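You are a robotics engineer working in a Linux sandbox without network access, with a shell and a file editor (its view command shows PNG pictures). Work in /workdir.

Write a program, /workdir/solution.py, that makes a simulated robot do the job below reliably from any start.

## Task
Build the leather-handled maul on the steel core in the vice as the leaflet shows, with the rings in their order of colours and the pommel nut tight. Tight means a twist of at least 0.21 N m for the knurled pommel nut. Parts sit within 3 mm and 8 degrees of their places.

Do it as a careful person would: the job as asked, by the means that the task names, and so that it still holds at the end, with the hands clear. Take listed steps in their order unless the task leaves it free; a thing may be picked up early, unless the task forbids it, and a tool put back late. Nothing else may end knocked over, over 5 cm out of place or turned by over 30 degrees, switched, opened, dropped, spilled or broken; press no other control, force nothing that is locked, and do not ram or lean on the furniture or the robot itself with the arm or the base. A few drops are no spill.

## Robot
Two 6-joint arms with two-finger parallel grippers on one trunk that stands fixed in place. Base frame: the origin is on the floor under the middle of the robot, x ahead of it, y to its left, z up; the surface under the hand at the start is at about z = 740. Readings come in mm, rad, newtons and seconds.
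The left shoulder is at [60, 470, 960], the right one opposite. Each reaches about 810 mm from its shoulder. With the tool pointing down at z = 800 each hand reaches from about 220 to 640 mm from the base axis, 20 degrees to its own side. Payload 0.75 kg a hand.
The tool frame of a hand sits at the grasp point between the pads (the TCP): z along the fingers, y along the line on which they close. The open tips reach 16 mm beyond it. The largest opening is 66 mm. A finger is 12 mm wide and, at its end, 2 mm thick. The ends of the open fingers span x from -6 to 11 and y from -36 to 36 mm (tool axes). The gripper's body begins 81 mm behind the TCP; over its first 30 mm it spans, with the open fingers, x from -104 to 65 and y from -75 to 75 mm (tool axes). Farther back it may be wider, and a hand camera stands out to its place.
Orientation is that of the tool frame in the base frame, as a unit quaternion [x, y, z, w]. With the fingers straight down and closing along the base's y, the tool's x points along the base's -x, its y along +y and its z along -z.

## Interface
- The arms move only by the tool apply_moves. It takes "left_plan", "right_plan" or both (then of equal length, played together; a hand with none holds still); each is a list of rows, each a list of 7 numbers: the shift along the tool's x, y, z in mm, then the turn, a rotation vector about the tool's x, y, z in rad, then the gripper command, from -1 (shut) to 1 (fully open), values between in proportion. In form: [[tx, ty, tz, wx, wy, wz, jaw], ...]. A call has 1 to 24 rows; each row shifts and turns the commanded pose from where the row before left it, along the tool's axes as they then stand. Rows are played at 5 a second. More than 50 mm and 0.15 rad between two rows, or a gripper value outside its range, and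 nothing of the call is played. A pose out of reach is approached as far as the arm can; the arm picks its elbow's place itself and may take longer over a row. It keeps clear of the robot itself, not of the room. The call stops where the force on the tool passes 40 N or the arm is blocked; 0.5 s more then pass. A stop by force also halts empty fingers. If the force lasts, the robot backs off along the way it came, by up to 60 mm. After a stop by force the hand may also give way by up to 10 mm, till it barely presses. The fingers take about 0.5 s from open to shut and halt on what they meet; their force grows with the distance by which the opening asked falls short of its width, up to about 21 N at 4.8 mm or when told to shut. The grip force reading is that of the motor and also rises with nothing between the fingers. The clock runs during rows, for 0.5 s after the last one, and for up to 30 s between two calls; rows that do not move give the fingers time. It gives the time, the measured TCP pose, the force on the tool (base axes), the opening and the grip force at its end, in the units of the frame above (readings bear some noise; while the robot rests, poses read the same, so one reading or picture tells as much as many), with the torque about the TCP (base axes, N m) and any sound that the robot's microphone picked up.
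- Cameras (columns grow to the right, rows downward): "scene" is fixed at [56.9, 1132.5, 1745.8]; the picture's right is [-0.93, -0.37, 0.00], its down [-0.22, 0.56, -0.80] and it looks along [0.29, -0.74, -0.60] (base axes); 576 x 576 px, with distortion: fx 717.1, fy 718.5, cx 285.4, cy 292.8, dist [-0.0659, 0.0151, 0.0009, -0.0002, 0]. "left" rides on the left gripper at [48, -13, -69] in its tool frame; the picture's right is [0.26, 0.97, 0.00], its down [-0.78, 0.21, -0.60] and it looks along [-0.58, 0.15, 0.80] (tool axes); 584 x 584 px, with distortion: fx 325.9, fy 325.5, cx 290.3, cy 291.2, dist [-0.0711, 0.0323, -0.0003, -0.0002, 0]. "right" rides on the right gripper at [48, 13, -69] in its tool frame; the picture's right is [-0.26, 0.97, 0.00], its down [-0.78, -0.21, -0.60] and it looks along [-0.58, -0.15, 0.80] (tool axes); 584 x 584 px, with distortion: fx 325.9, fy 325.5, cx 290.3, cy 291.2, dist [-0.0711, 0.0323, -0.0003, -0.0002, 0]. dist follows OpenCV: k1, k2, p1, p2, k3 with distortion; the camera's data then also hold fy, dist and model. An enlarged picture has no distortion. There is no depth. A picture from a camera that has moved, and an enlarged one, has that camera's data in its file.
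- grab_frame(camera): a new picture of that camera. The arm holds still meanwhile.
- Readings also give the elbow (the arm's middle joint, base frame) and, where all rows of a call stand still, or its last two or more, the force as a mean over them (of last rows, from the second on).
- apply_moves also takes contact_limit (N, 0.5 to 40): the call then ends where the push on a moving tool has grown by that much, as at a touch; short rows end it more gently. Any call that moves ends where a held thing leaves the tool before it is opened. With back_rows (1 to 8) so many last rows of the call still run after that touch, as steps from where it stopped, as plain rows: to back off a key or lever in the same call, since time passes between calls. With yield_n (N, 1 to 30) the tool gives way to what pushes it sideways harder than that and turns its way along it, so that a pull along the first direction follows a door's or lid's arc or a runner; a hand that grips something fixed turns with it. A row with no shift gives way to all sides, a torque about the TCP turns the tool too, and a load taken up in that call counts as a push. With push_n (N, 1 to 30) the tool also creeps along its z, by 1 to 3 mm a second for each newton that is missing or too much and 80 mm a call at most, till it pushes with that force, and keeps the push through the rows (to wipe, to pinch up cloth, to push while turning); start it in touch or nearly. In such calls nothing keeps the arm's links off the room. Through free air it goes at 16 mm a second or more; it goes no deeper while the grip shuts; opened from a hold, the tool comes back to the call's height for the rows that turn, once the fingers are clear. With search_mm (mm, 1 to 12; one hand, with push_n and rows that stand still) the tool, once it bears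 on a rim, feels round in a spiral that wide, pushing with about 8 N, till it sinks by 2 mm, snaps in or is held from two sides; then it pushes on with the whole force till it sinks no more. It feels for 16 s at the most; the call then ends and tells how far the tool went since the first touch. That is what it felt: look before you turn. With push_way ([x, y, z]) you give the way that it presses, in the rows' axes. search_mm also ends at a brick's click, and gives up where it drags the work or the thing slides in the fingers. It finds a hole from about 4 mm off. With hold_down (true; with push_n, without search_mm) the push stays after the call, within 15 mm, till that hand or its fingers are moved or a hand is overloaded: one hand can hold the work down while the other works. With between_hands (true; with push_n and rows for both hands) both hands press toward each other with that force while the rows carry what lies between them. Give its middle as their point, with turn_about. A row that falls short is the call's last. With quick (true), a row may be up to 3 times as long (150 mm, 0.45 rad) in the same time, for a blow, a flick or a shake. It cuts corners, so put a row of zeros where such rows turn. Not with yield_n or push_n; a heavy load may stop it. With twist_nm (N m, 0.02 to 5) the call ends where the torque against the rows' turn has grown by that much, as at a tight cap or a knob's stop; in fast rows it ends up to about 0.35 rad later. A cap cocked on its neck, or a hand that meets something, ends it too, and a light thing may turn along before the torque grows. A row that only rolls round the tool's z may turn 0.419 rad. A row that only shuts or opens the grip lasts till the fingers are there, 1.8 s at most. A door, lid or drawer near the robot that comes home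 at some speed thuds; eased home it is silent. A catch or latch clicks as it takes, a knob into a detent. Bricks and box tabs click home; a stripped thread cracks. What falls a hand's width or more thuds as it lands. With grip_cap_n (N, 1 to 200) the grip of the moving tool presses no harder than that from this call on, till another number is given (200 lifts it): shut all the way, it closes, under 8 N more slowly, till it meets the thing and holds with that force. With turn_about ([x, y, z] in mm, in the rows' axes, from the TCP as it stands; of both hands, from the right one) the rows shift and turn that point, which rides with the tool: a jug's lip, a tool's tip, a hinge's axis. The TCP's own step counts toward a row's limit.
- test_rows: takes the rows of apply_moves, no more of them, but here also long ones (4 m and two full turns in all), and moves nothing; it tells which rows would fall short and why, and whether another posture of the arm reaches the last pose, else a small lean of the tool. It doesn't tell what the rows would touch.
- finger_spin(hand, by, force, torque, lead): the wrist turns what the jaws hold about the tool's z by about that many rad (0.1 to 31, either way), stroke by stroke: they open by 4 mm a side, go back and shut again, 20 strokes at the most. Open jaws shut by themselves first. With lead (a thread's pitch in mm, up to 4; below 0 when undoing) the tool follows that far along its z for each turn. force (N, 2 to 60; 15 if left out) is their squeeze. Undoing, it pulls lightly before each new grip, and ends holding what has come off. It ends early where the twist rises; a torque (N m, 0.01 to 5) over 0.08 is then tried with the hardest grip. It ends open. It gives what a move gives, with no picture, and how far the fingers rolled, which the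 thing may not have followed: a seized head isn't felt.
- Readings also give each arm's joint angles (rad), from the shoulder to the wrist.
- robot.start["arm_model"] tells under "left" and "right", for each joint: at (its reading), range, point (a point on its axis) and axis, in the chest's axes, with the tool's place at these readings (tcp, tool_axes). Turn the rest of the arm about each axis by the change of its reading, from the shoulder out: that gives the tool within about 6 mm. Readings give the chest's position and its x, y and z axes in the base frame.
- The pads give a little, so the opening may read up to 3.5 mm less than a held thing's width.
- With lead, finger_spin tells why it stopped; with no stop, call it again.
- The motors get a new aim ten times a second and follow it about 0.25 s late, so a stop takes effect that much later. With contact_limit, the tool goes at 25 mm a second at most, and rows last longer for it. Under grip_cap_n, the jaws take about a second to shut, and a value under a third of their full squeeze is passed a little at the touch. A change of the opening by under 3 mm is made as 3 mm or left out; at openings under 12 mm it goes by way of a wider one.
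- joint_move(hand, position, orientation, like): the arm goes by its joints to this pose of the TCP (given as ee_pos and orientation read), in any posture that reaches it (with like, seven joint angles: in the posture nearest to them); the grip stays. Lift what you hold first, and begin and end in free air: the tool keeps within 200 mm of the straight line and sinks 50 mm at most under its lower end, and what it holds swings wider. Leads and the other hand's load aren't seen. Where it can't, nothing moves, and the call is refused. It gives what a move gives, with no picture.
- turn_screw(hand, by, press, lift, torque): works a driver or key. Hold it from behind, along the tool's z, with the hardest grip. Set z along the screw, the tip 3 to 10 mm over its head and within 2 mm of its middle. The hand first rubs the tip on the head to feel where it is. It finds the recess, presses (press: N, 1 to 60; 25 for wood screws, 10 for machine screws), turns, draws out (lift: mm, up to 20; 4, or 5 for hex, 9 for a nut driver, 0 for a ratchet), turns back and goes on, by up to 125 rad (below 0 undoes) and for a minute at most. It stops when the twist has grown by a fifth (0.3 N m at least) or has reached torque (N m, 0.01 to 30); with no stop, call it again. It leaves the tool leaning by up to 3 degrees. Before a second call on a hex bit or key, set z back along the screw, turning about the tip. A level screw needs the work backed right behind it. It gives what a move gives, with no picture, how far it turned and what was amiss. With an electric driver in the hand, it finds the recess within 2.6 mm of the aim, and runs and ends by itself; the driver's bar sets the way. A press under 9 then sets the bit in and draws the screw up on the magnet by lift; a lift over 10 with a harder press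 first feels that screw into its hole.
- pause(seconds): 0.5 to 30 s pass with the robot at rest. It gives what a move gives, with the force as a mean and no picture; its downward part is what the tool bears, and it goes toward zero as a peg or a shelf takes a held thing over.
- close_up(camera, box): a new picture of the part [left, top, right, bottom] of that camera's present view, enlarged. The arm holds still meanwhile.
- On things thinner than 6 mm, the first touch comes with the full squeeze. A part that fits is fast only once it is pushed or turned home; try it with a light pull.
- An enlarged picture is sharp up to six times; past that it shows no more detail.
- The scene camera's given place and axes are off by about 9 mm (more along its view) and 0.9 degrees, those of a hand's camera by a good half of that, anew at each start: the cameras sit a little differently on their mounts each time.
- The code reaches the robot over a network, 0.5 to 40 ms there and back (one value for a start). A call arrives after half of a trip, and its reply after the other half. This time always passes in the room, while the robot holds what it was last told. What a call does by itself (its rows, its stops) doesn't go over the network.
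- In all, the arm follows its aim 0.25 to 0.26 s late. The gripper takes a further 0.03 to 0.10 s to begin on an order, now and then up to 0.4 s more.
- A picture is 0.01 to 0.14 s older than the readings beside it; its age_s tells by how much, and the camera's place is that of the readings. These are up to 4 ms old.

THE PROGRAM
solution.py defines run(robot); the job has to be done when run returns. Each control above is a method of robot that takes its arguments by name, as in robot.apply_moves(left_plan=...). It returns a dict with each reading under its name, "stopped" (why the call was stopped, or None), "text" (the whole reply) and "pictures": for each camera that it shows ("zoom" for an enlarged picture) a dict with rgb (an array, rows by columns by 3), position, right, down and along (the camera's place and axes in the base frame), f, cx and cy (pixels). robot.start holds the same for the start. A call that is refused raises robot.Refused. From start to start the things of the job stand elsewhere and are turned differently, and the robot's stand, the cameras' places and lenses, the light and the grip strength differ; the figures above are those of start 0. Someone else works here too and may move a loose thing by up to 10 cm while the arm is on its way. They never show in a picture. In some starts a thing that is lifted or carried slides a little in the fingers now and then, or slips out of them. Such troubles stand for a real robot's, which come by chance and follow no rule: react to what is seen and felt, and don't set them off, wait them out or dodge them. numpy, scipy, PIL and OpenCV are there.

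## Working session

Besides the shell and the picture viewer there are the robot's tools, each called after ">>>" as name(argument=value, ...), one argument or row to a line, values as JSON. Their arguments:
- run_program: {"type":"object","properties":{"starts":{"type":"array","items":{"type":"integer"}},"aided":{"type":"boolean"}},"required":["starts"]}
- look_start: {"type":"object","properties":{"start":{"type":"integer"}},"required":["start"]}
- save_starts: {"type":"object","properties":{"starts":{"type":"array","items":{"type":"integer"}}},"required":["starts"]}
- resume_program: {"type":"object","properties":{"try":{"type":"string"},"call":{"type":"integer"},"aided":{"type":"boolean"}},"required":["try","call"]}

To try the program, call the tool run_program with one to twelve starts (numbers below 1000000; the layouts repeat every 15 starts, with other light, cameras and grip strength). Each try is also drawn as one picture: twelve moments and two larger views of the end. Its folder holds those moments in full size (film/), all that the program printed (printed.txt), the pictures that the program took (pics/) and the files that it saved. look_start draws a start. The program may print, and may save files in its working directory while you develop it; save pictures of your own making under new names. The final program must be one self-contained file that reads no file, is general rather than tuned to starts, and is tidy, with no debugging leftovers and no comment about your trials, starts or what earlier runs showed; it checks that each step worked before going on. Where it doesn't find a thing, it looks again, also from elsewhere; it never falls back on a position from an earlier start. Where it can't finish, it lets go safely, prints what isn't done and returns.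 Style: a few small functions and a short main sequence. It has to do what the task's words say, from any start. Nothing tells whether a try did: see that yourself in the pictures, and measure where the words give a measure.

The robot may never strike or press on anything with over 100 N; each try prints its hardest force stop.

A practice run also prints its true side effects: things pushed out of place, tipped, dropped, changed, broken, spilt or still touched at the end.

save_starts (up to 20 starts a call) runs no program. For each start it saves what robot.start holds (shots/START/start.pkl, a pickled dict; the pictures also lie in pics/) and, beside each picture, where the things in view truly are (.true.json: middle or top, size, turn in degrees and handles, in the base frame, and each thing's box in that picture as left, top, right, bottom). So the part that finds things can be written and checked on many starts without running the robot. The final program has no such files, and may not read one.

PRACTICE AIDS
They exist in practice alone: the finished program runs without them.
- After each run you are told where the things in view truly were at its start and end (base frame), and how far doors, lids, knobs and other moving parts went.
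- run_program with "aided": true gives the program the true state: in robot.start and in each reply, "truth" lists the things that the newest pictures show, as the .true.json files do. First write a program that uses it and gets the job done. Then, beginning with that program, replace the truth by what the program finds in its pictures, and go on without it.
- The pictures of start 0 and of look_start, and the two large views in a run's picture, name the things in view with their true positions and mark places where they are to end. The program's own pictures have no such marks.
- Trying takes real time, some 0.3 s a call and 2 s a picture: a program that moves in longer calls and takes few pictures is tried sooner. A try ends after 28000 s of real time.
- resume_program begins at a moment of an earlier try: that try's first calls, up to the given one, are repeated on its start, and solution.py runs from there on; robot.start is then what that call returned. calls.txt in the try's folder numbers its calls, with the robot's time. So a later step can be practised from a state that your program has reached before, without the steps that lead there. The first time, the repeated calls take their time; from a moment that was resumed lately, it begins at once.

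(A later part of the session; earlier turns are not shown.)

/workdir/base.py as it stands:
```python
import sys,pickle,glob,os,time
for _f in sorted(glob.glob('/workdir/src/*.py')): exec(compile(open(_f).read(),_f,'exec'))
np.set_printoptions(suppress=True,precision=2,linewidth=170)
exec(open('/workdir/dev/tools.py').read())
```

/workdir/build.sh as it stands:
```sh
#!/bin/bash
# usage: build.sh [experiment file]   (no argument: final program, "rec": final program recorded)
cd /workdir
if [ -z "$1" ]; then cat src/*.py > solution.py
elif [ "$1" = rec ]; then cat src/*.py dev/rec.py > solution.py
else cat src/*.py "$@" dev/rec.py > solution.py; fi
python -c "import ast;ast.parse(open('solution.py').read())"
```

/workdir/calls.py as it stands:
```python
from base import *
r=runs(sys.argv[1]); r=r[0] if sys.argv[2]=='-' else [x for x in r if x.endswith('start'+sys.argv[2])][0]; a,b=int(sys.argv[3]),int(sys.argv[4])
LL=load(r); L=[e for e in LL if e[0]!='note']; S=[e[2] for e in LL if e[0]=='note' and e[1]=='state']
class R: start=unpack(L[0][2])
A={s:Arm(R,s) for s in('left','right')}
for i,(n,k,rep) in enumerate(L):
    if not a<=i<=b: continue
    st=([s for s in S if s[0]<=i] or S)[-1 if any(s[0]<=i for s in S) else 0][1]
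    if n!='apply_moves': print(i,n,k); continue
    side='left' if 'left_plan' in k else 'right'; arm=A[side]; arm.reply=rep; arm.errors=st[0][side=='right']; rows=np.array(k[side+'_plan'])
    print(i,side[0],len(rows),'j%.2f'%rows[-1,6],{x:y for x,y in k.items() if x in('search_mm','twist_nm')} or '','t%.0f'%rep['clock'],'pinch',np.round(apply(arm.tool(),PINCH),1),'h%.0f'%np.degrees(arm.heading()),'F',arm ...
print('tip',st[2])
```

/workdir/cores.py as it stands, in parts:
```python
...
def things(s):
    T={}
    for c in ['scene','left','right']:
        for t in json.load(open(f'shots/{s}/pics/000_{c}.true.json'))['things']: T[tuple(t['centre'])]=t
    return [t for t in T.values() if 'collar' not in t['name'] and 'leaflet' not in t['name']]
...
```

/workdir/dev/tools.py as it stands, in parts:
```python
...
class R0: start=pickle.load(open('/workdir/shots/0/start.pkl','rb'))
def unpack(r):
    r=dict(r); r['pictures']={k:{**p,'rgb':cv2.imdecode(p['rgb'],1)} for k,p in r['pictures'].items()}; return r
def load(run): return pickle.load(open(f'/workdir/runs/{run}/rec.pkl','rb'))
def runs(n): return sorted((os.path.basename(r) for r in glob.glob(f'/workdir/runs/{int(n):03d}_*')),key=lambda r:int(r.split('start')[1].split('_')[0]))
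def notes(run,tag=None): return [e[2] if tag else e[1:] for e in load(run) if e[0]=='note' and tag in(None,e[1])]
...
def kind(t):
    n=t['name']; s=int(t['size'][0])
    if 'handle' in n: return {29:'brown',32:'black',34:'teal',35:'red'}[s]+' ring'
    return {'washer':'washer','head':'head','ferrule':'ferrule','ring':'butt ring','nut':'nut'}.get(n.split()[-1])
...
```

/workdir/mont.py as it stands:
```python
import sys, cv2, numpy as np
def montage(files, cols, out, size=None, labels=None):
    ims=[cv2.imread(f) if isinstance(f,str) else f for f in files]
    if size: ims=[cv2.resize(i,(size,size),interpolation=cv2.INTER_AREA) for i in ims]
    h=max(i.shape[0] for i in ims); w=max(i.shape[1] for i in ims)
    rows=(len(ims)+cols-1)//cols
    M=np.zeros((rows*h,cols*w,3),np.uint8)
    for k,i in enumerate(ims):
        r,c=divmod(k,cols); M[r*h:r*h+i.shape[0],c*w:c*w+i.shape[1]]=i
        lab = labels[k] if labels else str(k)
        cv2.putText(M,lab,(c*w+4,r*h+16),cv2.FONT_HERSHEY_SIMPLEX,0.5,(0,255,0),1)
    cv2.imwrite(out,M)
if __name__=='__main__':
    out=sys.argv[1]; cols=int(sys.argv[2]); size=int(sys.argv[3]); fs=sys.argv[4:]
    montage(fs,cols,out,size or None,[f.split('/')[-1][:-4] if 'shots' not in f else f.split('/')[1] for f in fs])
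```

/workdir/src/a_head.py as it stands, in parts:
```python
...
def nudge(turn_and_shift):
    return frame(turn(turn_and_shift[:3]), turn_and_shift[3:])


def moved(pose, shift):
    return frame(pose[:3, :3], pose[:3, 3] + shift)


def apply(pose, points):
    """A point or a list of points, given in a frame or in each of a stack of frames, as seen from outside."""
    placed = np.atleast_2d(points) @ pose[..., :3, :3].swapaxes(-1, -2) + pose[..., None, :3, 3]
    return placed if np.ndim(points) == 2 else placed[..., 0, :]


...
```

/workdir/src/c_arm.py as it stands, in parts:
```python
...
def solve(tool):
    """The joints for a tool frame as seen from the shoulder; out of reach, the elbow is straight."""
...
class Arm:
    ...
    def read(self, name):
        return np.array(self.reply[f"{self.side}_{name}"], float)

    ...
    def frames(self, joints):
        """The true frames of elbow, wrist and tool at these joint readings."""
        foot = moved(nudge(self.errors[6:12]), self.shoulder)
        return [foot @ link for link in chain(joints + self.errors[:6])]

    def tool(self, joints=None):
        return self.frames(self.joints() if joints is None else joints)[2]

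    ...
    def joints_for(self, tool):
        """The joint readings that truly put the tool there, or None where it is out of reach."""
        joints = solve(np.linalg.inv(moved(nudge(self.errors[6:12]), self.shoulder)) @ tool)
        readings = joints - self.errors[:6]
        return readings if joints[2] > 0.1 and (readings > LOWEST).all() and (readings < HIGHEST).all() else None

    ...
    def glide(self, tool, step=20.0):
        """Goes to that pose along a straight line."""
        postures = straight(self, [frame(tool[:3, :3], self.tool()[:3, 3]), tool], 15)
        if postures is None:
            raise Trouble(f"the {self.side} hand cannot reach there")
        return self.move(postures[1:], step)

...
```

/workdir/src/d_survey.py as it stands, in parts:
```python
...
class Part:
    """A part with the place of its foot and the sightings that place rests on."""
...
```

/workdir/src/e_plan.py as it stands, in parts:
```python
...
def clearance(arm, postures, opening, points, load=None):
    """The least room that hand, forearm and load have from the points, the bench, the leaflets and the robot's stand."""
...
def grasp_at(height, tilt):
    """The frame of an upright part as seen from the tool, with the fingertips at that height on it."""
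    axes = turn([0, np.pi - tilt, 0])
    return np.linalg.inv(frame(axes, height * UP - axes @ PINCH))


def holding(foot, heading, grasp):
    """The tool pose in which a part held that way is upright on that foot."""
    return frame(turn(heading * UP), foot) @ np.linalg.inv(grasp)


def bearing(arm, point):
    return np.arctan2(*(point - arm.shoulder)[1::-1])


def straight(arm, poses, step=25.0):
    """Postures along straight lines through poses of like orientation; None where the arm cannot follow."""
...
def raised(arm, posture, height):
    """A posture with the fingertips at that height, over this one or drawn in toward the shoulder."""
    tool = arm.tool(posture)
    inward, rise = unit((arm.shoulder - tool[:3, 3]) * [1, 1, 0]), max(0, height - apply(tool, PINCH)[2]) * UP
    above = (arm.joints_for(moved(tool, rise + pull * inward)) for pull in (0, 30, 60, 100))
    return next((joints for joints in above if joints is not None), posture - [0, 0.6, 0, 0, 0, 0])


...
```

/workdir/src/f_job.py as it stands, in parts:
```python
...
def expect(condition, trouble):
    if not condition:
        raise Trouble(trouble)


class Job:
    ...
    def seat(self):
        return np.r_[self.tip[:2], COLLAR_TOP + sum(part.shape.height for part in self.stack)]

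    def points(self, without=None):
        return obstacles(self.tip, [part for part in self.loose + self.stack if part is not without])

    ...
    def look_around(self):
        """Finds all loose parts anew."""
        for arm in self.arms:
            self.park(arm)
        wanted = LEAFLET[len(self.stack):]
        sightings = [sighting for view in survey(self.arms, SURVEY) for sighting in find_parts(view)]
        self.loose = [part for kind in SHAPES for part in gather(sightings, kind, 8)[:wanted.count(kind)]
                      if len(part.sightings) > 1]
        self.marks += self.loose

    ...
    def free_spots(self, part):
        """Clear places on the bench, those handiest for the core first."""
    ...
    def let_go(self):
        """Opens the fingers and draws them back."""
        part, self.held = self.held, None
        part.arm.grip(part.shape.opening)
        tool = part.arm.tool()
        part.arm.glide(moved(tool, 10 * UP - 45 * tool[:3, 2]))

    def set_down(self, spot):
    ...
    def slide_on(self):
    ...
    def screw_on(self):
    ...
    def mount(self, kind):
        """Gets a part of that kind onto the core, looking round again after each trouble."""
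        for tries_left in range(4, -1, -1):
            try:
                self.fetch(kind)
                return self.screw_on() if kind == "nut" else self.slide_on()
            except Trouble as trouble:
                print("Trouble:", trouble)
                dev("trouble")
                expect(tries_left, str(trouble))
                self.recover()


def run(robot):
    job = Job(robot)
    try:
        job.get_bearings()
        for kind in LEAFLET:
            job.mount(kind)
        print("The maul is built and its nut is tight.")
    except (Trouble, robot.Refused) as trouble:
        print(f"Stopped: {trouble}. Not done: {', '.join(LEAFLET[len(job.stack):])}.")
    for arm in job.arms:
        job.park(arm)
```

```bash
cd /workdir; python calls.py 35 4 244 252; python calls.py 35 5 136 143;python calls.py 35 5 250 254; python calls.py 35 5 365 369; python - <<'E'
from base import *
for r in('035_start4','035_start5'):
  for n,t in notes(r,'truth')[:5]:
    print(r,n,[(kind(x),x['centre'],x.get('tilt')) for x in t if kind(x) in('brown ring','teal ring') and x['centre'][2]<800])
E
```

```text
244 r 4 j0.24  t556 pinch [577.1 -95.5 747. ] h96 F [-7. -4.  1.] M [-0.01 -0.07  0.02] gap 40.9 g0  
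245 r 3 j-1.00  t557 pinch [577.  -95.6 747. ] h96 F [-3. -2.  1.] M [-0.03 -0.01  0.  ] gap 27.3 g33  
246 r 5 j-1.00  t559 pinch [575.4 -96.3 756.8] h96 F [ 5.  2. -2.] M [ 0.04 -0.01 -0.01] gap 27.3 g33  
247 r 8 j-1.00  t561 pinch [ 583.6 -126.3  818.6] h96 F [ 8.  3. -2.] M [ 0.04 -0.05  0.  ] gap 27.3 g33  
248 r 22 j-1.00  t563 pinch [ 558.5 -136.9 1056. ] h86 F [-7. -2. -3.] M [-0.03  0.02 -0.06] gap 0.0 g20 stopped in row 9 (right hand): the held thing left the tool; the commanded pose is now the measured one 
249 pause {'seconds': 3}
250 grab_frame {'camera': 'scene'}
251 r 3 j0.24  t568 pinch [ 559.8 -138.4 1055.6] h86 F [-6. -3. -2.] M [ 0.02 -0.04 -0.03] gap 40.9 g0  
252 r 18 j0.24  t572 pinch [ 271.9 -463.7 1132.6] h-1 F [ 2. -1.  2.] M [-0.01 -0.04  0.05] gap 40.9 g0  
tip [ 467.39 -124.35  988.5 ]
136 l 4 j0.24  t300 pinch [ 316.8 -203.   744.7] h-69 F [-2.  8.  3.] M [-0.05  0.    0.06] gap 40.8 g0  
137 l 4 j0.24  t302 pinch [ 311.3 -206.9  745.8] h-70 F [-3.  8.  2.] M [-0.08 -0.01 -0.04] gap 41.0 g0  
138 l 4 j0.24  t303 pinch [ 314.6 -204.9  744.6] h-69 F [ 3. -8. -2.] M [0.01 0.01 0.02] gap 41.0 g0  
139 l 3 j-1.00  t304 pinch [ 314.5 -204.5  744.5] h-69 F [ 3. -8. -0.] M [0.03 0.04 0.07] gap 27.8 g30  
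140 l 5 j-1.00  t306 pinch [ 314.7 -204.4  757.8] h-69 F [ 4. -7. -3.] M [-0.07 -0.02  0.02] gap 27.8 g30  
141 l 8 j-1.00  t308 pinch [ 304.9 -177.3  817.2] h-70 F [ 2. -7. -2.] M [0.07 0.   0.01] gap 27.8 g30  
142 l 17 j-1.00  t310 pinch [ 295.6 -153.1 1033.7] h-69 F [ 0.  1. -3.] M [-0.07 -0.02  0.04] gap 0.0 g18 stopped in row 7 (left hand): the held thing left the tool; the commanded pose is now the measured one 
143 pause {'seconds': 3}
tip [468.31 -32.41 990.19]
250 l 4 j0.39  t532 pinch [465.7 123.4 747.1] h-76 F [1. 0. 2.] M [ 0.01 -0.01  0.01] gap 47.2 g0  
251 l 3 j-1.00  t534 pinch [465.9 123.3 746.8] h-76 F [ 1. -0.  4.] M [ 0.   -0.06  0.06] gap 32.4 g30  
252 l 5 j-1.00  t535 pinch [464.4 125.1 759. ] h-77 F [ 2. -1. -3.] M [ 0.03 -0.01  0.02] gap 32.4 g30  
253 l 8 j-1.00  t537 pinch [459.1 153.6 816.1] h-77 F [ 3. -2. -3.] M [ 0.01 -0.05  0.01] gap 32.4 g30  
254 l 18 j-1.00  t539 pinch [464.4 137.9 957.2] h-79 F [-1. -1. -1.] M [-0.01 -0.05 -0.01] gap 0.0 g24 stopped in row 5 (left hand): the held thing left the tool; the commanded pose is now the measured one 
tip [468.2  -32.35 989.96]
365 r 4 j0.39  t765 pinch [ 490.9 -284.   745.9] h35 F [-2.  1.  3.] M [-0.01  0.05 -0.02] gap 46.2 g0  
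366 r 3 j-1.00  t766 pinch [ 491.1 -284.   745.9] h35 F [-3.  1.  2.] M [0.02 0.02 0.01] gap 32.8 g30  
367 r 5 j-1.00  t768 pinch [ 491.1 -284.5  760.8] h35 F [ 2.  0. -3.] M [-0.02 -0.05  0.03] gap 32.8 g29  
368 r 8 j-1.00  t770 pinch [ 463.6 -304.7  811.1] h35 F [ 2.  2. -4.] M [ 0.   -0.06 -0.04] gap 32.8 g30  
369 r 24 j-1.00  t774 pinch [ 472.3 -256.1 1042.2] h34 F [0. 1. 1.] M [ 0.04  0.05 -0.02] gap 0.0 g18 stopped in row 15 (right hand): the held thing left the tool; the commanded pose is now the measured one 
tip [468.15 -32.24 989.91]
035_start4 250 [('brown ring', [555.0, -153.0, 747.0], 0)]
035_start5 144 [('brown ring', [281.0, -171.0, 747.0], 0), ('teal ring', [489.0, -283.0, 747.0], 0), ('teal ring', [460.0, 126.0, 747.0], 0), ('brown ring', [410.0, 68.0, 747.0], 0)]
035_start5 256 [('teal ring', [489.0, -283.0, 747.0], 0), ('teal ring', [452.0, 120.0, 757.0], 90), ('brown ring', [410.0, 68.0, 747.0], 0)]
035_start5 311 [('teal ring', [489.0, -283.0, 747.0], 0), ('teal ring', [452.0, 120.0, 757.0], 90), ('brown ring', [410.0, 68.0, 747.0], 0)]
035_start5 371 [('teal ring', [470.0, -302.0, 747.0], 0), ('teal ring', [452.0, 120.0, 757.0], 90), ('brown ring', [410.0, 68.0, 747.0], 0)]
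035_start5 461 [('teal ring', [452.0, 120.0, 757.0], 90), ('brown ring', [410.0, 68.0, 747.0], 0)]
```

```bash
cd /workdir; python - <<'E'
from base import *
def dev(*a): pass
print(R0.start['arm_model']['left']['range'],R0.start['arm_model']['left']['at'])
def job_from(run,call=10**9):
    st=[s for s in notes(run,'state') if s[0]<=call][-1][1]
    class R: start=unpack(load(run)[0][2])
    J=Job(R); J.tip=st[2]; J.loose=[Part(*p) for p in st[1]]; J.stack=[Part(*p) for p in st[3]]
    for a,e in zip(J.arms,st[0]): a.errors=e
    return J
J=job_from('035_start1',186); print(J.tip,[(p.kind,p.foot[:2].round()) for p in J.loose]); print([a.errors for a in J.arms])
p=[p for p in J.loose if p.kind=='teal ring'][0]; pts=J.points(p)
for a in J.arms:
  for t in (0,10,20,30,40,46,50,55):
    out=[]
    for o in range(-120,121,12):
        g=grasp_at(6.5,np.radians(t)); goal=holding(p.foot,bearing(a,p.foot)+np.radians(o),g); hover=moved(goal,35*UP-45*goal[:3,2]); P=straight(a,[goal,hover])
        if P is None: out.append('   .   '); continue
        up=np.linspace(P[-1],raised(a,P[-1],CRUISE),10); out.append('%3.0f/%3.0f'%(clearance(a,P,46,pts),clearance(a,up,46,pts)))
    print(a.side[0],t,*out[3:-3])
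a=J.arms[1]; print(solve(np.linalg.inv(moved(nudge(a.errors[6:12]),a.shoulder))@holding(p.foot,bearing(a,p.foot),grasp_at(6.5,np.radians(50))))-a.errors[:6])
E
```

```text
[[-3.05433, 3.05433], [-1.81514, 1.22173], [0.0, 0.0], [0.03491, 3.10669], [-3.05433, 3.05433], [-1.8326, 2.19911], [-3.05433, 3.05433]] [0.85783, 0.01658, 0.0, 1.32383, 0.00157, 1.82108, 0.85591]
[464.87 169.22 989.15] [('brown ring', array([611.,  76.])), ('black ring', array([438.,  56.])), ('teal ring', array([539., 100.])), ('butt ring', array([561., 195.])), ('nut', array([625., -46.]))]
[array([-0.01, -0.  , -0.  ,  0.03, -0.01,  0.02,  0.  ,  0.01, -0.  , -0.83,  0.19,  0.06, -0.  ,  0.01,  0.  ,  9.75, -0.38, -0.77]), array([-0.01,  0.  , -0.  ,  0.01,  0.02,  0.01,  0.  ,  0.  , -0.  ,  0.83, -0.19, -0.46, -0.01, -0.  , -0.  , -1.87,  5.95, -4.47])]
l 0    .       .       .       .       .       .       .       .       .       .       .       .       .       .       .   
l 10    .       .    -22/ -2 -25/  8 -25/  9 -27/ -1 -27/ -1 -26/ -0 -22/ -2 -16/  7 -11/ 11  -7/ -1  -9/  2    .       .   
l 20    .     -9/  3 -11/ -6 -10/ -8  -9/ -3 -20/ -9 -29/-11 -27/-10 -14/-10  -4/ -3 -10/ -7 -11/ -5 -10/  1  -4/  8    .   
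l 30    .     -9/  4 -14/ -6 -15/-14 -15/-14 -16/-15 -28/-25 -28/-28 -17/-15 -15/-15 -15/-15 -13/ -6 -10/  2  -4/ 11    .   
l 40    .     -5/  7 -15/ -3 -15/-14 -15/-15 -21/-15    .       .       .    -15/-15 -15/-15 -15/ -6  -9/  8  -4/ 18    .   
l 46    .     -4/ 13 -14/ -0 -15/-10 -15/-15 -23/-15    .       .       .    -15/-15 -15/-13 -14/  0  -5/ 11  -8/ 24    .   
l 50    .       .    -15/  8 -15/ -8 -15/-14 -24/-15 -28/-15    .    -22/-15 -15/-15 -15/ -8 -13/  4  -3/ 16    .       .   
l 55    .       .    -12/  8 -12/ -8 -15/-13 -21/-15 -27/-15    .    -21/-15 -15/-14 -13/ -8 -11/  5  -6/ 16    .       .   
r 0    .       .       .       .       .       .       .       .       .       .       .       .       .       .       .   
r 10    .       .       .       .       .       .       .       .       .       .       .       .       .       .       .   
r 20    .       .       .       .       .       .       .       .       .       .       .       .       .       .       .   
r 30    .       .       .       .       .       .       .       .       .       .       .       .       .       .       .   
r 40    .       .       .       .       .       .       .       .       .       .       .       .       .       .       .   
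r 46    .       .       .       .       .       .       .       .       .       .       .       .       .       .       .   
r 50    .       .       .       .       .       .       .       .       .       .       .       .       .       .       .   
r 55    .       .       .       .       .       .       .       .       .       .       .       .       .       .       .   
[ 0.88  1.45  0.5  -0.02  0.3   0.  ]
```

```bash
cd /workdir; cat >> dev/tools.py <<'E'
def job_from(run,call=10**9):
    st=[s for s in notes(run,'state') if s[0]<=call][-1][1]
    class R: start=unpack(load(run)[0][2])
    J=Job(R); J.tip=st[2]; J.loose=[Part(*p) for p in st[1]]; J.stack=[Part(*p) for p in st[3]]
    for a,e in zip(J.arms,st[0]): a.errors=e
    return J
def dev(*a): pass
def culprit(arm,postures,opening,points):
    _,wr,tl=arm.frames(np.array(postures)); finger=FINGER_BOXES+np.tile([0,opening/2,0],2); best=(99,)
    for name,poses,boxes in(('finger',tl,np.r_[finger,finger[:,[0,4,2,3,1,5]]*np.tile([1,-1,1],2)]),('body',tl,BODY_BOXES),('fore',wr,FOREARM_BOXES)):
        l=apply(np.linalg.inv(poses),points)[:,:,None]; d=np.maximum(boxes[:,:3]-l,l-boxes[:,3:]).max(3); i=np.unravel_index(d.argmin(),d.shape)
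        best=min(best,(round(d.min()),name,int(i[2]),int(i[0]),points[i[1]].round().tolist()))
    return best
E
python - <<'E'
from base import *
J=job_from('035_start1',186)
p=[p for p in J.loose if p.kind=='teal ring'][0]; pts=J.points(p); a=J.arms[0]
for t in (20,30,40,50):
    for o in (-84,-78,-72,-60,60,72,78,84):
        g=grasp_at(6.5,np.radians(t)); goal=holding(p.foot,bearing(a,p.foot)+np.radians(o),g); hover=moved(goal,35*UP-45*goal[:3,2]); P=straight(a,[goal,hover])
        if P is not None: print(t,o,culprit(a,P,46,pts),P[0])
E
```

```text
20 -72 (-9, 'body', 0, 0, [491.0, 161.0, 853.0]) [-0.53  1.35  0.48 -0.39  1.26  1.45]
20 -60 (-11, 'body', 0, 0, [481.0, 147.0, 853.0]) [-0.54  1.27  0.64 -0.38  1.11  1.28]
20 60 (-10, 'body', 0, 0, [481.0, 147.0, 853.0]) [-0.75  1.27  0.65  0.33  1.11 -1.31]
20 72 (-4, 'body', 0, 0, [481.0, 147.0, 853.0]) [-0.76  1.35  0.48  0.34  1.26 -1.49]
30 -72 (-9, 'body', 0, 0, [491.0, 161.0, 853.0]) [-0.47  1.34  0.55 -0.58  1.23  1.6 ]
30 -60 (-14, 'body', 0, 1, [491.0, 177.0, 853.0]) [-0.48  1.24  0.76 -0.61  1.03  1.47]
30 60 (-10, 'body', 0, 0, [481.0, 147.0, 853.0]) [-0.8   1.24  0.77  0.56  1.03 -1.51]
30 72 (-4, 'body', 0, 0, [481.0, 147.0, 853.0]) [-0.81  1.34  0.55  0.53  1.23 -1.63]
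40 -72 (-5, 'body', 0, 0, [491.0, 161.0, 853.0]) [-0.42  1.37  0.58 -0.77  1.24  1.73]
40 -60 (-15, 'body', 0, 1, [491.0, 177.0, 853.0]) [-0.43  1.24  0.84 -0.84  1.    1.68]
40 60 (-9, 'body', 0, 0, [465.0, 142.0, 853.0]) [-0.86  1.24  0.84  0.79  1.   -1.72]
40 72 (-4, 'finger', 2, 0, [490.0, 107.0, 770.0]) [-0.87  1.36  0.58  0.72  1.24 -1.77]
50 -60 (-15, 'body', 0, 0, [491.0, 177.0, 833.0]) [-0.38  1.27  0.88 -1.07  1.03  1.88]
50 60 (-3, 'body', 0, 0, [465.0, 142.0, 833.0]) [-0.9   1.27  0.88  1.02  1.03 -1.92]
```

```bash
cd /workdir; python - <<'E'
s=open('src/f_job.py').read()
s=s.replace("""        part.arm.glide(moved(tool, 10 * UP - 45 * tool[:3, 2]))""","""        if part.arm.joints_for(moved(tool, 10 * UP - 45 * tool[:3, 2])) is not None:
            part.arm.glide(moved(tool, 10 * UP - 45 * tool[:3, 2]))""")
s=s.replace("""                expect(tries_left, str(trouble))
""","""                expect(tries_left, str(trouble))
                if "in sight" in str(trouble) or "no hand" in str(trouble):
                    return self.stack.append(Part(kind, self.seat())) if kind == "nut" else None
""")
s=s.replace("""            job.mount(kind)
""","""            job.mount(kind)
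""")
s=s.replace("wanted = LEAFLET[len(self.stack):]","wanted = LEAFLET[:]\n        for part in self.stack: wanted.remove(part.kind)")
s=s.replace("""return self.screw_on() if kind == "nut" else self.slide_on()""","""return (self.screw_on() if len(self.stack) == 11 else self.set_down(self.free_spots(self.held)[0])) if kind == "nut" else self.slide_on()""")
open('src/f_job.py','w').write(s)
E
./build.sh rec; cat > brief.py <<'E'
from base import *
for r in runs(sys.argv[1]):
    LL=load(r); N=[e[1:] for e in LL if e[0]=='note']; L=[e for e in LL if e[0]!='note']; T0={tuple(t['centre'][:2]) for t in L[0][2].get('truth',[])} | {tuple(t['centre'][:2]) for t in things(int(r.split('start')[1].split('_')[0])%15)}
    print('==',r,'lifts',sum(t=='pick' for t,_ in N)); k=None; turns=[]
    for tag,d in N:
        if tag=='sight':
            k=d[1]
            if np.hypot(*d[2])>3.5 or d[3]<2*d[4]: print('  #%d'%d[0],'sight',k,np.round(d[2],1),'%.1f/%.1f'%d[3:5])
        if tag=='pick': tp=L[d[0]][2]['clock']
        if tag=='grasp' and (np.linalg.norm(d[1])>4 or abs(d[2])>6): print('  #%d'%d[0],'grasp',k,np.round(d[1],1),'%.0fdeg %.1f'%d[2:4])
        if tag=='in' and np.hypot(*d[1][:2])>5: print('  #%d'%d[0],'in',k,np.round(d[1],1))
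        if tag=='end' and (abs(d[1])>5 or d[2]): print('  #%d'%d[0],'end',k,round(d[1],1),d[2])
        if tag=='seat' and (abs(d[1][2])>2 or d[2]<7): print('  #%d'%d[0],'seat',k,np.round(d[1],1),round(d[2],1))
        if tag=='room': print('  #%d'%d[0],'room',k,round(d[1],1))
        if tag=='pull': print('  #%d'%d[0],'pull',round(d[1],1),end=' ')
        if tag=='turn': turns.append(d[1:])
        if tag=='trouble':
            rep=L[d[0]][2]; s='left' if 'left_plan' in L[d[0]][1] else 'right'
            print('  #%d'%d[0],'TROUBLE',k,'%.1fs after grip'%(rep['clock']-tp) if 'clock' in rep else '',np.round(rep.get(s+'_ee_pos',0)),str(rep.get('stopped'))[:70])
        if tag=='truth' and d[1]: print('     moved:',[(kind(t),[round(c) for c in t['centre']],t.get('tilt')) for t in d[1] if kind(t) and tuple(t['centre'][:2]) not in T0 and not(abs(t['centre'][0]-465)<3 and t['centre'][2]>770 and t.get('tilt',0)<3)])
    if turns: print('  turns',len(turns),'total %.1f'%(sum(t[0] for t in turns)/2/np.pi),[('%.2f'%t[0])+'*'*int(t[1]) for t in turns[-6:]])
E
python brief.py 35
```

```text
== 035_start1 lifts 7
  #175 grasp red ring [-0.1 -0.  -4.6] 0deg 14.5
  #185 TROUBLE red ring  0 None
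     moved: []
  #234 TROUBLE red ring 127.4s after grip [ 259. -471. 1149.] None
     moved: []
  #282 TROUBLE red ring 223.4s after grip [ 260. -470. 1147.] None
     moved: []
  #330 TROUBLE red ring 319.4s after grip [ 260. -471. 1148.] None
     moved: []
  #378 TROUBLE red ring 415.5s after grip [ 260. -470. 1149.] None
     moved: []
== 035_start2 lifts 12
  #133 grasp brown ring [-2.  -0.   0.5] 11deg 9.5
  #134 end brown ring 5.1 
  #315 pull 0.2   turns 28 total 6.0 ['1.57', '1.56', '1.56', '0.89*', '0.35*', '0.37*']
== 035_start4 lifts 10
  #150 room black ring 7.9
  #232 grasp black ring [-3.3 -0.5  0.1] 12deg 10.5
  #233 end black ring 18.1 
  #248 TROUBLE brown ring 6.2s after grip [ 557. -149. 1064.] stopped in row 9 (right hand): the held thing left the tool; the comma
     moved: [('brown ring', [555, -153, 747], 0)]
== 035_start5 lifts 10
  #74 sight head [ 6.2 -3.1] 8.2/3.0
  #84 grasp head [-4.9  0.7  1.2] -0deg 10.2
  #142 TROUBLE brown ring 5.6s after grip [ 299. -138. 1050.] stopped in row 7 (left hand): the held thing left the tool; the comman
     moved: [('brown ring', [281, -171, 747], 0)]
  #254 TROUBLE teal ring 5.2s after grip [468. 151. 981.] stopped in row 5 (left hand): the held thing left the tool; the comman
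     moved: [('teal ring', [452, 120, 757], 90)]
  #309 sight teal ring [ 4.7 11.3] 4.3/3.3
  #309 TROUBLE teal ring  0 None
     moved: [('teal ring', [452, 120, 757], 90)]
  #369 TROUBLE teal ring 7.7s after grip [ 465. -262. 1057.] stopped in row 15 (right hand): the held thing left the tool; the comm
     moved: [('teal ring', [470, -302, 747], 0), ('teal ring', [452, 120, 757], 90)]
  #459 TROUBLE red ring  0 None
     moved: [('teal ring', [452, 120, 757], 90)]
  #508 TROUBLE red ring 121.2s after grip [ 259. -470. 1148.] None
     moved: [('teal ring', [452, 120, 757], 90)]
  #556 TROUBLE red ring 214.8s after grip [ 259. -469. 1148.] None
     moved: [('teal ring', [452, 120, 757], 90)]
  #604 TROUBLE red ring 308.5s after grip [ 259. -469. 1148.] None
     moved: [('teal ring', [452, 120, 757], 90)]
  #652 TROUBLE red ring 402.6s after grip [ 259. -470. 1147.] None
     moved: [('teal ring', [452, 120, 757], 90)]
```

>>> run_program(
  starts=[3,6,7,8,9,10,11,12,13,14],
  aided=true,
)

```text
start 3: the program ran to its end; ended at 1248 s after 501 calls; force stops 0; side effects: none; picture: runs/036_start3/film.png
truly, at the start (base frame, mm): wide brass washer middle [347.0, 32.0, 744.0], turned 55.0 degrees; maul head middle [548.0, 182.0, 775.0], turned 135.0 degrees; tapered brass ferrule middle [449.0, -244.0, 748.0], turned 171.0 degrees; leather handle ring middle [392.0, -294.0, 747.0], turned -6.0 degrees; leather handle ring middle [341.0, -157.0, 747.0], turned -4.0 degrees; leather handle ring middle [585.0, -89.0, 747.0], turned -150.0 degrees; leather handle ring middle [521.0, -212.0, 747.0], turned 104.0 degrees; leather handle ring middle [467.0, 171.0, 747.0], turned 106.0 degrees; leather handle ring middle [540.0, -288.0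, 747.0], turned -36.0 degrees; leather handle ring middle [479.0, 62.0, 747.0], turned 94.0 degrees; steel butt ring middle [434.0, -146.0, 745.0], turned -120.0 degrees; knurled pommel nut middle [550.0, 14.0, 751.0], turned 153.0 degrees
truly, at the end (base frame, mm): wide brass washer middle [465.0, -30.0, 778.0], turned 90.0 degrees; maul head middle [465.0, -30.0, 818.0], turned 130.0 degrees; tapered brass ferrule middle [465.0, -30.0, 861.0], turned 131.0 degrees; leather handle ring middle [465.0, -30.0, 959.0], turned -2.0 degrees; leather handle ring middle [465.0, -30.0, 890.0], turned 25.0 degrees; leather handle ring middle [465.0, -30.0, 904.0], turned -143.0 degrees; leather handle ring middle [465.0, -30.0, 918.0], turned 121.0 degrees; leather handle ring middle [465.0, -30.0, 932.0], turned 126.0 degrees; leather handle ring middle [465.0, -30.0, 946.0], turned -13.0 degrees; leather handle ring middle [465.0, -30.0, 876.0], turned 125.0 degrees; steel butt ring middle [465.0, -30.0, 971.0], turned -89.0 degrees; knurled pommel nut middle [465.0, -30.0, 988.0], turned 31.0 degrees
Trouble: the ferrule is not where it was
The maul is built and its nut is tight.

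start 6: the program ran to its end; ended at 1167 s after 511 calls; force stops 0; side effects: none; picture: runs/036_start6/film.png
truly, at the start (base frame, mm): wide brass washer middle [501.0, 198.0, 744.0], turned -154.0 degrees; maul head middle [534.0, 77.0, 775.0], turned 142.0 degrees; tapered brass ferrule middle [420.0, -192.0, 748.0], turned -96.0 degrees; leather handle ring middle [454.0, -260.0, 747.0], turned -37.0 degrees; leather handle ring middle [364.0, 97.0, 747.0], turned -129.0 degrees; leather handle ring middle [431.0, 90.0, 747.0], turned 91.0 degrees; leather handle ring middle [499.0, -170.0, 747.0], turned 21.0 degrees; leather handle ring middle [368.0, 318.0, 747.0], turned 7.0 degrees; leather handle ring middle [379.0, -2.0, 747.0], turned 161.0 degrees; leather handle ring middle [423.0, 351.0, 747.0], turned -164.0 degrees; steel butt ring middle [591.0, -133.0, 745.0], turned -136.0 degrees; knurled pommel nut middle [571.0, -54.0, 751.0], turned 62.0 degrees
truly, at the end (base frame, mm): wide brass washer middle [465.0, -30.0, 778.0], turned -178.0 degrees; maul head middle [465.0, -30.0, 818.0], turned 142.0 degrees; tapered brass ferrule middle [465.0, -30.0, 861.0], turned -97.0 degrees; leather handle ring middle [465.0, -30.0, 959.0], turned -55.0 degrees; leather handle ring middle [465.0, -30.0, 890.0], turned -144.0 degrees; leather handle ring middle [465.0, -30.0, 904.0], turned 121.0 degrees; leather handle ring middle [465.0, -30.0, 918.0], turned 35.0 degrees; leather handle ring middle [465.0, -30.0, 932.0], turned 22.0 degrees; leather handle ring middle [465.0, -30.0, 946.0], turned -178.0 degrees; steel butt ring middle [465.0, -30.0, 971.0], turned -119.0 degrees; knurled pommel nut middle [465.0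, -30.0, 988.0], turned -12.0 degrees
Trouble: the washer is not where it was
The maul is built and its nut is tight.

start 7: the program ran to its end; ended at 984 s after 408 calls; force stops 0; side effects: none; picture: runs/036_start7/film.png
truly, at the start (base frame, mm): wide brass washer middle [540.0, 137.0, 744.0], turned -46.0 degrees; maul head middle [319.0, -93.0, 775.0], turned -51.0 degrees; tapered brass ferrule middle [392.0, 27.0, 748.0], turned -54.0 degrees; leather handle ring middle [266.0, -162.0, 747.0], turned -85.0 degrees; leather handle ring middle [366.0, -219.0, 747.0], turned 30.0 degrees; leather handle ring middle [561.0, 55.0, 747.0], turned 100.0 degrees; leather handle ring middle [600.0, -112.0, 747.0], turned 45.0 degrees; leather handle ring middle [342.0, 128.0, 747.0], turned 157.0 degrees; leather handle ring middle [514.0, -15.0, 747.0], turned -48.0 degrees; leather handle ring middle [628.0, -255.0, 747.0], turned -168.0 degrees; steel butt ring middle [438.0, -465.0, 745.0], turned 20.0 degrees; knurled pommel nut middle [581.0, -177.0, 751.0], turned -170.0 degrees
truly, at the end (base frame, mm): wide brass washer middle [465.0, -130.0, 778.0], turned -100.0 degrees; maul head middle [465.0, -130.0, 818.0], turned -127.0 degrees; tapered brass ferrule middle [465.0, -130.0, 861.0], turned -11.0 degrees; leather handle ring middle [465.0, -130.0, 959.0], turned -151.0 degrees; leather handle ring middle [465.0, -130.0, 946.0], turned 66.0 degrees; leather handle ring middle [465.0, -130.0, 932.0], turned 83.0 degrees; leather handle ring middle [465.0, -130.0, 918.0], turned 53.0 degrees; leather handle ring middle [465.0, -130.0, 904.0], turned 133.0 degrees; leather handle ring middle [465.0, -130.0, 890.0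], turned -41.0 degrees; leather handle ring middle [465.0, -130.0, 876.0], turned -161.0 degrees; steel butt ring middle [465.0, -130.0, 971.0], turned 143.0 degrees; knurled pommel nut middle [465.0, -130.0, 988.0], turned 130.0 degrees
The maul is built and its nut is tight.

start 8: the program ran to its end; ended at 1327 s after 575 calls; force stops 0; side effects: none; picture: runs/036_start8/film.png
truly, at the start (base frame, mm): wide brass washer middle [351.0, -47.0, 744.0], turned 121.0 degrees; maul head middle [472.0, 270.0, 775.0], turned 83.0 degrees; tapered brass ferrule middle [555.0, 77.0, 748.0], turned -17.0 degrees; leather handle ring middle [323.0, -240.0, 747.0], turned 65.0 degrees; leather handle ring middle [521.0, -138.0, 747.0], turned 106.0 degrees; leather handle ring middle [676.0, -196.0, 747.0], turned 65.0 degrees; leather handle ring middle [428.0, 141.0, 747.0], turned 150.0 degrees; leather handle ring middle [566.0, 392.0, 747.0], turned 125.0 degrees; leather handle ring middle [511.0, -257.0, 747.0], turned -74.0 degrees; leather handle ring middle [321.0, 55.0, 747.0], turned -42.0 degrees; steel butt ring middle [373.0, -155.0, 745.0], turned -177.0 degrees; knurled pommel nut middle [467.0, -107.0, 751.0], turned 105.0 degrees
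truly, at the end (base frame, mm): wide brass washer middle [465.0, 20.0, 778.0], turned 164.0 degrees; maul head middle [465.0, 20.0, 818.0], turned 48.0 degrees; tapered brass ferrule middle [465.0, 20.0, 861.0], turned 6.0 degrees; leather handle ring middle [465.0, 20.0, 959.0], turned 39.0 degrees; leather handle ring middle [465.0, 20.0, 945.0], turned 75.0 degrees; leather handle ring middle [465.0, 20.0, 904.0], turned 91.0 degrees; leather handle ring middle [465.0, 20.0, 918.0], turned 110.0 degrees; leather handle ring middle [465.0, 20.0, 932.0], turned 54.0 degrees; leather handle ring middle [465.0, 20.0, 890.0], turned -14.0 degrees; leather handle ring middle [465.0, 20.0, 876.0], turned -86.0 degrees; steel butt ring middle [465.0, 20.0, 971.0], turned -146.0 degrees; knurled pommel nut middle [465.0, 20.0, 988.0], turned 131.0 degrees
Trouble: the fingers did not close on the nut
The maul is built and its nut is tight.

start 9: the program ran to its end; ended at 1229 s after 518 calls; force stops 0; side effects: none; picture: runs/036_start9/film.png
truly, at the start (base frame, mm): wide brass washer middle [344.0, 124.0, 744.0], turned 22.0 degrees; maul head middle [564.0, 264.0, 775.0], turned -110.0 degrees; tapered brass ferrule middle [256.0, -50.0, 748.0], turned -32.0 degrees; leather handle ring middle [425.0, -129.0, 747.0], turned 6.0 degrees; leather handle ring middle [389.0, -56.0, 747.0], turned -176.0 degrees; leather handle ring middle [535.0, 185.0, 747.0], turned -21.0 degrees; leather handle ring middle [329.0, 55.0, 747.0], turned -80.0 degrees; leather handle ring middle [546.0, -30.0, 747.0], turned 110.0 degrees; leather handle ring middle [632.0, -31.0, 747.0], turned -83.0 degrees; leather handle ring middle [251.0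, 274.0, 747.0], turned 92.0 degrees; steel butt ring middle [574.0, 49.0, 745.0], turned -138.0 degrees; knurled pommel nut middle [504.0, -172.0, 751.0], turned -52.0 degrees
truly, at the end (base frame, mm): wide brass washer middle [465.0, 20.0, 778.0], turned 105.0 degrees; maul head middle [465.0, 20.0, 818.0], turned -132.0 degrees; tapered brass ferrule middle [465.0, 20.0, 861.0], turned 4.0 degrees; leather handle ring middle [465.0, 20.0, 876.0], turned 17.0 degrees; leather handle ring middle [465.0, 20.0, 890.0], turned 171.0 degrees; leather handle ring middle [465.0, 20.0, 904.0], turned -2.0 degrees; leather handle ring middle [465.0, 20.0, 918.0], turned -69.0 degrees; leather handle ring middle [465.0, 20.0, 932.0], turned 65.0 degrees; leather handle ring middle [465.0, 20.0, 946.0], turned -76.0 degrees; leather handle ring middle [465.0, 20.0, 959.0], turned 139.0 degrees; steel butt ring middle [465.0, 20.0, 971.0], turned -120.0 degrees; knurled pommel nut middle [465.0, 20.0, 988.0], turned -123.0 degrees
The maul is built and its nut is tight.

start 10: the program ran to its end; ended at 1374 s after 590 calls; force stops 0; side effects: none; picture: runs/036_start10/film.png
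truly, at the start (base frame, mm): wide brass washer middle [320.0, -202.0, 744.0], turned 174.0 degrees; maul head middle [532.0, -239.0, 775.0], turned -41.0 degrees; tapered brass ferrule middle [394.0, -203.0, 748.0], turned -158.0 degrees; leather handle ring middle [616.0, -56.0, 747.0], turned 173.0 degrees; leather handle ring middle [489.0, 68.0, 747.0], turned 71.0 degrees; leather handle ring middle [502.0, 0.0, 747.0], turned 87.0 degrees; leather handle ring middle [379.0, 161.0, 747.0], turned -96.0 degrees; leather handle ring middle [542.0, 127.0, 747.0], turned -111.0 degrees; leather handle ring middle [440.0, -359.0, 747.0], turned 123.0 degrees; leather handle ring middle [568.0, -5.0, 747.0], turned -123.0 degrees; steel butt ring middle [383.0, -89.0, 745.0], turned -59.0 degrees; knurled pommel nut middle [521.0, -332.0, 751.0], turned 173.0 degrees
truly, at the end (base frame, mm): wide brass washer middle [465.0, -130.0, 778.0], turned -143.0 degrees; maul head middle [465.0, -130.0, 818.0], turned -79.0 degrees; tapered brass ferrule middle [465.0, -130.0, 861.0], turned -168.0 degrees; leather handle ring middle [465.0, -131.0, 876.0], turned 129.0 degrees; leather handle ring middle [465.0, -130.0, 890.0], turned 47.0 degrees; leather handle ring middle [465.0, -130.0, 904.0], turned 81.0 degrees; leather handle ring middle [465.0, -130.0, 918.0], turned -132.0 degrees; leather handle ring middle [465.0, -130.0, 932.0], turned -96.0 degrees; leather handle ring middle [465.0, -130.0, 946.0], turned 169.0 degrees; leather handle ring middle [465.0, -130.0, 959.0], turned -161.0 degrees; steel butt ring middle [465.0, -130.0, 971.0], turned -18.0 degrees; knurled pommel nut middle [465.0, -130.0, 988.0], turned -171.0 degrees
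Trouble: the washer is not where it was
Trouble: the right hand stopped on its way (stopped in row 5 (right hand): the held thing left the tool; the commanded pose is now the measured one)
Trouble: the right hand stopped on its way (stopped in row 13 (right hand): the held thing left the tool; the commanded pose is now the measured one)
The maul is built and its nut is tight.

start 11: the program ran to its end; ended at 1123 s after 466 calls; force stops 0; side effects: none; picture: runs/036_start11/film.png
truly, at the start (base frame, mm): wide brass washer middle [438.0, 93.0, 744.0], turned 149.0 degrees; maul head middle [337.0, -60.0, 775.0], turned -85.0 degrees; tapered brass ferrule middle [584.0, -62.0, 748.0], turned -47.0 degrees; leather handle ring middle [633.0, -211.0, 747.0], turned 37.0 degrees; leather handle ring middle [244.0, -35.0, 747.0], turned 161.0 degrees; leather handle ring middle [312.0, -215.0, 747.0], turned -13.0 degrees; leather handle ring middle [563.0, 188.0, 747.0], turned 81.0 degrees; leather handle ring middle [631.0, 23.0, 747.0], turned -16.0 degrees; leather handle ring middle [507.0, -345.0, 747.0], turned -68.0 degrees; leather handle ring middle [376.0, -203.0, 747.0], turned -9.0 degrees; steel butt ring middle [578.0, -414.0, 745.0], turned 88.0 degrees; knurled pommel nut middle [511.0, -268.0, 751.0], turned 82.0 degrees
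truly, at the end (base frame, mm): wide brass washer middle [465.0, -130.0, 778.0], turned -150.0 degrees; maul head middle [465.0, -130.0, 818.0], turned -161.0 degrees; tapered brass ferrule middle [465.0, -130.0, 861.0], turned -129.0 degrees; leather handle ring middle [465.0, -130.0, 959.0], turned 50.0 degrees; leather handle ring middle [465.0, -130.0, 946.0], turned 11.0 degrees; leather handle ring middle [465.0, -130.0, 904.0], turned -66.0 degrees; leather handle ring middle [465.0, -130.0, 918.0], turned 91.0 degrees; leather handle ring middle [465.0, -130.0, 932.0], turned -45.0 degrees; leather handle ring middle [465.0, -130.0, 890.0], turned -92.0 degrees; leather handle ring middle [465.0, -130.0, 876.0], turned -19.0 degrees; steel butt ring middle [465.0, -130.0, 971.0], turned 117.0 degrees; knurled pommel nut middle [465.0, -130.0, 988.0], turned 45.0 degrees
Trouble: the fingers did not close on the black ring
The maul is built and its nut is tight.

start 12: the program ran to its end; ended at 1062 s after 450 calls; force stops 0; side effects: none; picture: runs/036_start12/film.png
truly, at the start (base frame, mm): wide brass washer middle [297.0, 158.0, 744.0], turned -33.0 degrees; maul head middle [544.0, 12.0, 775.0], turned 55.0 degrees; tapered brass ferrule middle [586.0, 194.0, 748.0], turned 157.0 degrees; leather handle ring middle [535.0, -110.0, 747.0], turned 82.0 degrees; leather handle ring middle [432.0, 275.0, 747.0], turned -97.0 degrees; leather handle ring middle [631.0, -83.0, 747.0], turned -50.0 degrees; leather handle ring middle [244.0, 303.0, 747.0], turned 31.0 degrees; leather handle ring middle [616.0, 311.0, 747.0], turned -107.0 degrees; leather handle ring middle [448.0, -29.0, 747.0], turned 111.0 degrees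; leather handle ring middle [567.0, 128.0, 747.0], turned 17.0 degrees; steel butt ring middle [274.0, 6.0, 745.0], turned -139.0 degrees; knurled pommel nut middle [436.0, 57.0, 751.0], turned -163.0 degrees; dog collar middle [440.0, -462.0, 755.0], turned -90.0 degrees
truly, at the end (base frame, mm): wide brass washer middle [465.0, 170.0, 778.0], turned -20.0 degrees; maul head middle [465.0, 170.0, 818.0], turned 62.0 degrees; tapered brass ferrule middle [465.0, 170.0, 861.0], turned 151.0 degrees; leather handle ring middle [465.0, 170.0, 959.0], turned 91.0 degrees; leather handle ring middle [465.0, 170.0, 946.0], turned -55.0 degrees; leather handle ring middle [465.0, 170.0, 932.0], turned -37.0 degrees; leather handle ring middle [465.0, 170.0, 918.0], turned 133.0 degrees; leather handle ring middle [465.0, 170.0, 904.0], turned -128.0 degrees; leather handle ring middle [465.0, 170.0, 890.0], turned 127.0 degrees; leather handle ring middle [465.0, 170.0, 876.0], turned 97.0 degrees; steel butt ring middle [465.0, 170.0, 971.0], turned -75.0 degrees; knurled pommel nut middle [465.0, 170.0, 988.0], turned 85.0 degrees; dog collar middle [440.0, -462.0, 755.0], turned -90.0 degrees
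The maul is built and its nut is tight.

start 13: the program ran to its end; ended at 1188 s after 509 calls; force stops 0; side effects: none; picture: runs/036_start13/film.png
truly, at the start (base frame, mm): wide brass washer middle [407.0, 106.0, 744.0], turned 49.0 degrees; maul head middle [533.0, 259.0, 775.0], turned 114.0 degrees; tapered brass ferrule middle [553.0, 55.0, 748.0], turned -20.0 degrees; leather handle ring middle [575.0, -112.0, 747.0], turned 107.0 degrees; leather handle ring middle [315.0, -80.0, 747.0], turned -2.0 degrees; leather handle ring middle [376.0, 201.0, 747.0], turned 82.0 degrees; leather handle ring middle [376.0, 12.0, 747.0], turned -56.0 degrees; leather handle ring middle [547.0, 161.0, 747.0], turned 157.0 degrees; leather handle ring middle [252.0, -187.0, 747.0], turned -37.0 degrees; leather handle ring middle [427.0, 235.0, 747.0], turned 93.0 degrees; steel butt ring middle [515.0, -318.0, 745.0], turned 13.0 degrees; knurled pommel nut middle [461.0, -158.0, 751.0], turned -103.0 degrees
truly, at the end (base frame, mm): wide brass washer middle [465.0, -30.0, 778.0], turned -27.0 degrees; maul head middle [465.0, -30.0, 818.0], turned 26.0 degrees; tapered brass ferrule middle [465.0, -30.0, 861.0], turned -6.0 degrees; leather handle ring middle [465.0, -30.0, 959.0], turned 120.0 degrees; leather handle ring middle [465.0, -31.0, 890.0], turned 51.0 degrees; leather handle ring middle [465.0, -30.0, 904.0], turned 111.0 degrees; leather handle ring middle [465.0, -30.0, 918.0], turned -29.0 degrees; leather handle ring middle [465.0, -30.0, 932.0], turned 175.0 degrees; leather handle ring middle [465.0, -30.0, 946.0], turned -107.0 degrees; leather handle ring middle [465.0, -31.0, 876.0], turned 111.0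 degrees; steel butt ring middle [465.0, -30.0, 971.0], turned 3.0 degrees; knurled pommel nut middle [465.0, -30.0, 988.0], turned -166.0 degrees
Trouble: the fingers did not close on the nut
The maul is built and its nut is tight.

start 14: the program did not end by itself; ended at 782 s after 350 calls; force stops 0; side effects: maul ring2 is still touched; picture: runs/036_start14/film.png
truly, at the start (base frame, mm): wide brass washer middle [597.0, 96.0, 744.0], turned -107.0 degrees; maul head middle [582.0, -79.0, 775.0], turned -10.0 degrees; tapered brass ferrule middle [549.0, -337.0, 748.0], turned -37.0 degrees; leather handle ring middle [324.0, -46.0, 747.0], turned 122.0 degrees; leather handle ring middle [276.0, -196.0, 747.0], turned -144.0 degrees; leather handle ring middle [295.0, 39.0, 747.0], turned -35.0 degrees; leather handle ring middle [485.0, 165.0, 747.0], turned -46.0 degrees; leather handle ring middle [412.0, 103.0, 747.0], turned -109.0 degrees; leather handle ring middle [357.0, -228.0, 747.0], turned 45.0 degrees; leather handle ring middle [472.0, 32.0, 747.0], turned -69.0 degrees; steel butt ring middle [591.0, -240.0, 745.0], turned 39.0 degrees; knurled pommel nut middle [433.0, -259.0, 751.0], turned 178.0 degrees
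truly, at the end (base frame, mm): wide brass washer middle [510.0, -174.0, 759.0], turned 133.0 degrees; maul head middle [465.0, -130.0, 809.0], turned -77.0 degrees; tapered brass ferrule middle [465.0, -130.0, 852.0], turned -25.0 degrees; leather handle ring middle [324.0, -46.0, 747.0], turned 122.0 degrees; leather handle ring middle [465.0, -130.0, 937.0], turned 156.0 degrees; leather handle ring middle [465.0, -130.0, 923.0], turned -66.0 degrees; leather handle ring middle [465.0, -130.0, 909.0], turned -41.0 degrees; leather handle ring middle [465.0, -130.0, 895.0], turned -127.0 degrees; leather handle ring middle [465.0, -130.0, 881.0], turned 106.0 degrees; leather handle ring middle [465.0, -130.0, 867.0], turned -79.0 degrees; steel butt ring middle [591.0, -240.0, 745.0], turned 39.0 degrees; knurled pommel nut middle [433.0, -259.0, 751.0], turned 178.0 degrees; maul leaflet middle [759.0, -85.0, 873.0], turned -92.0 degrees
Trouble: the washer cannot go on the core as it is held
Trouble: no hand can get at the washer
Trouble: the fingers did not close on the teal ring
```

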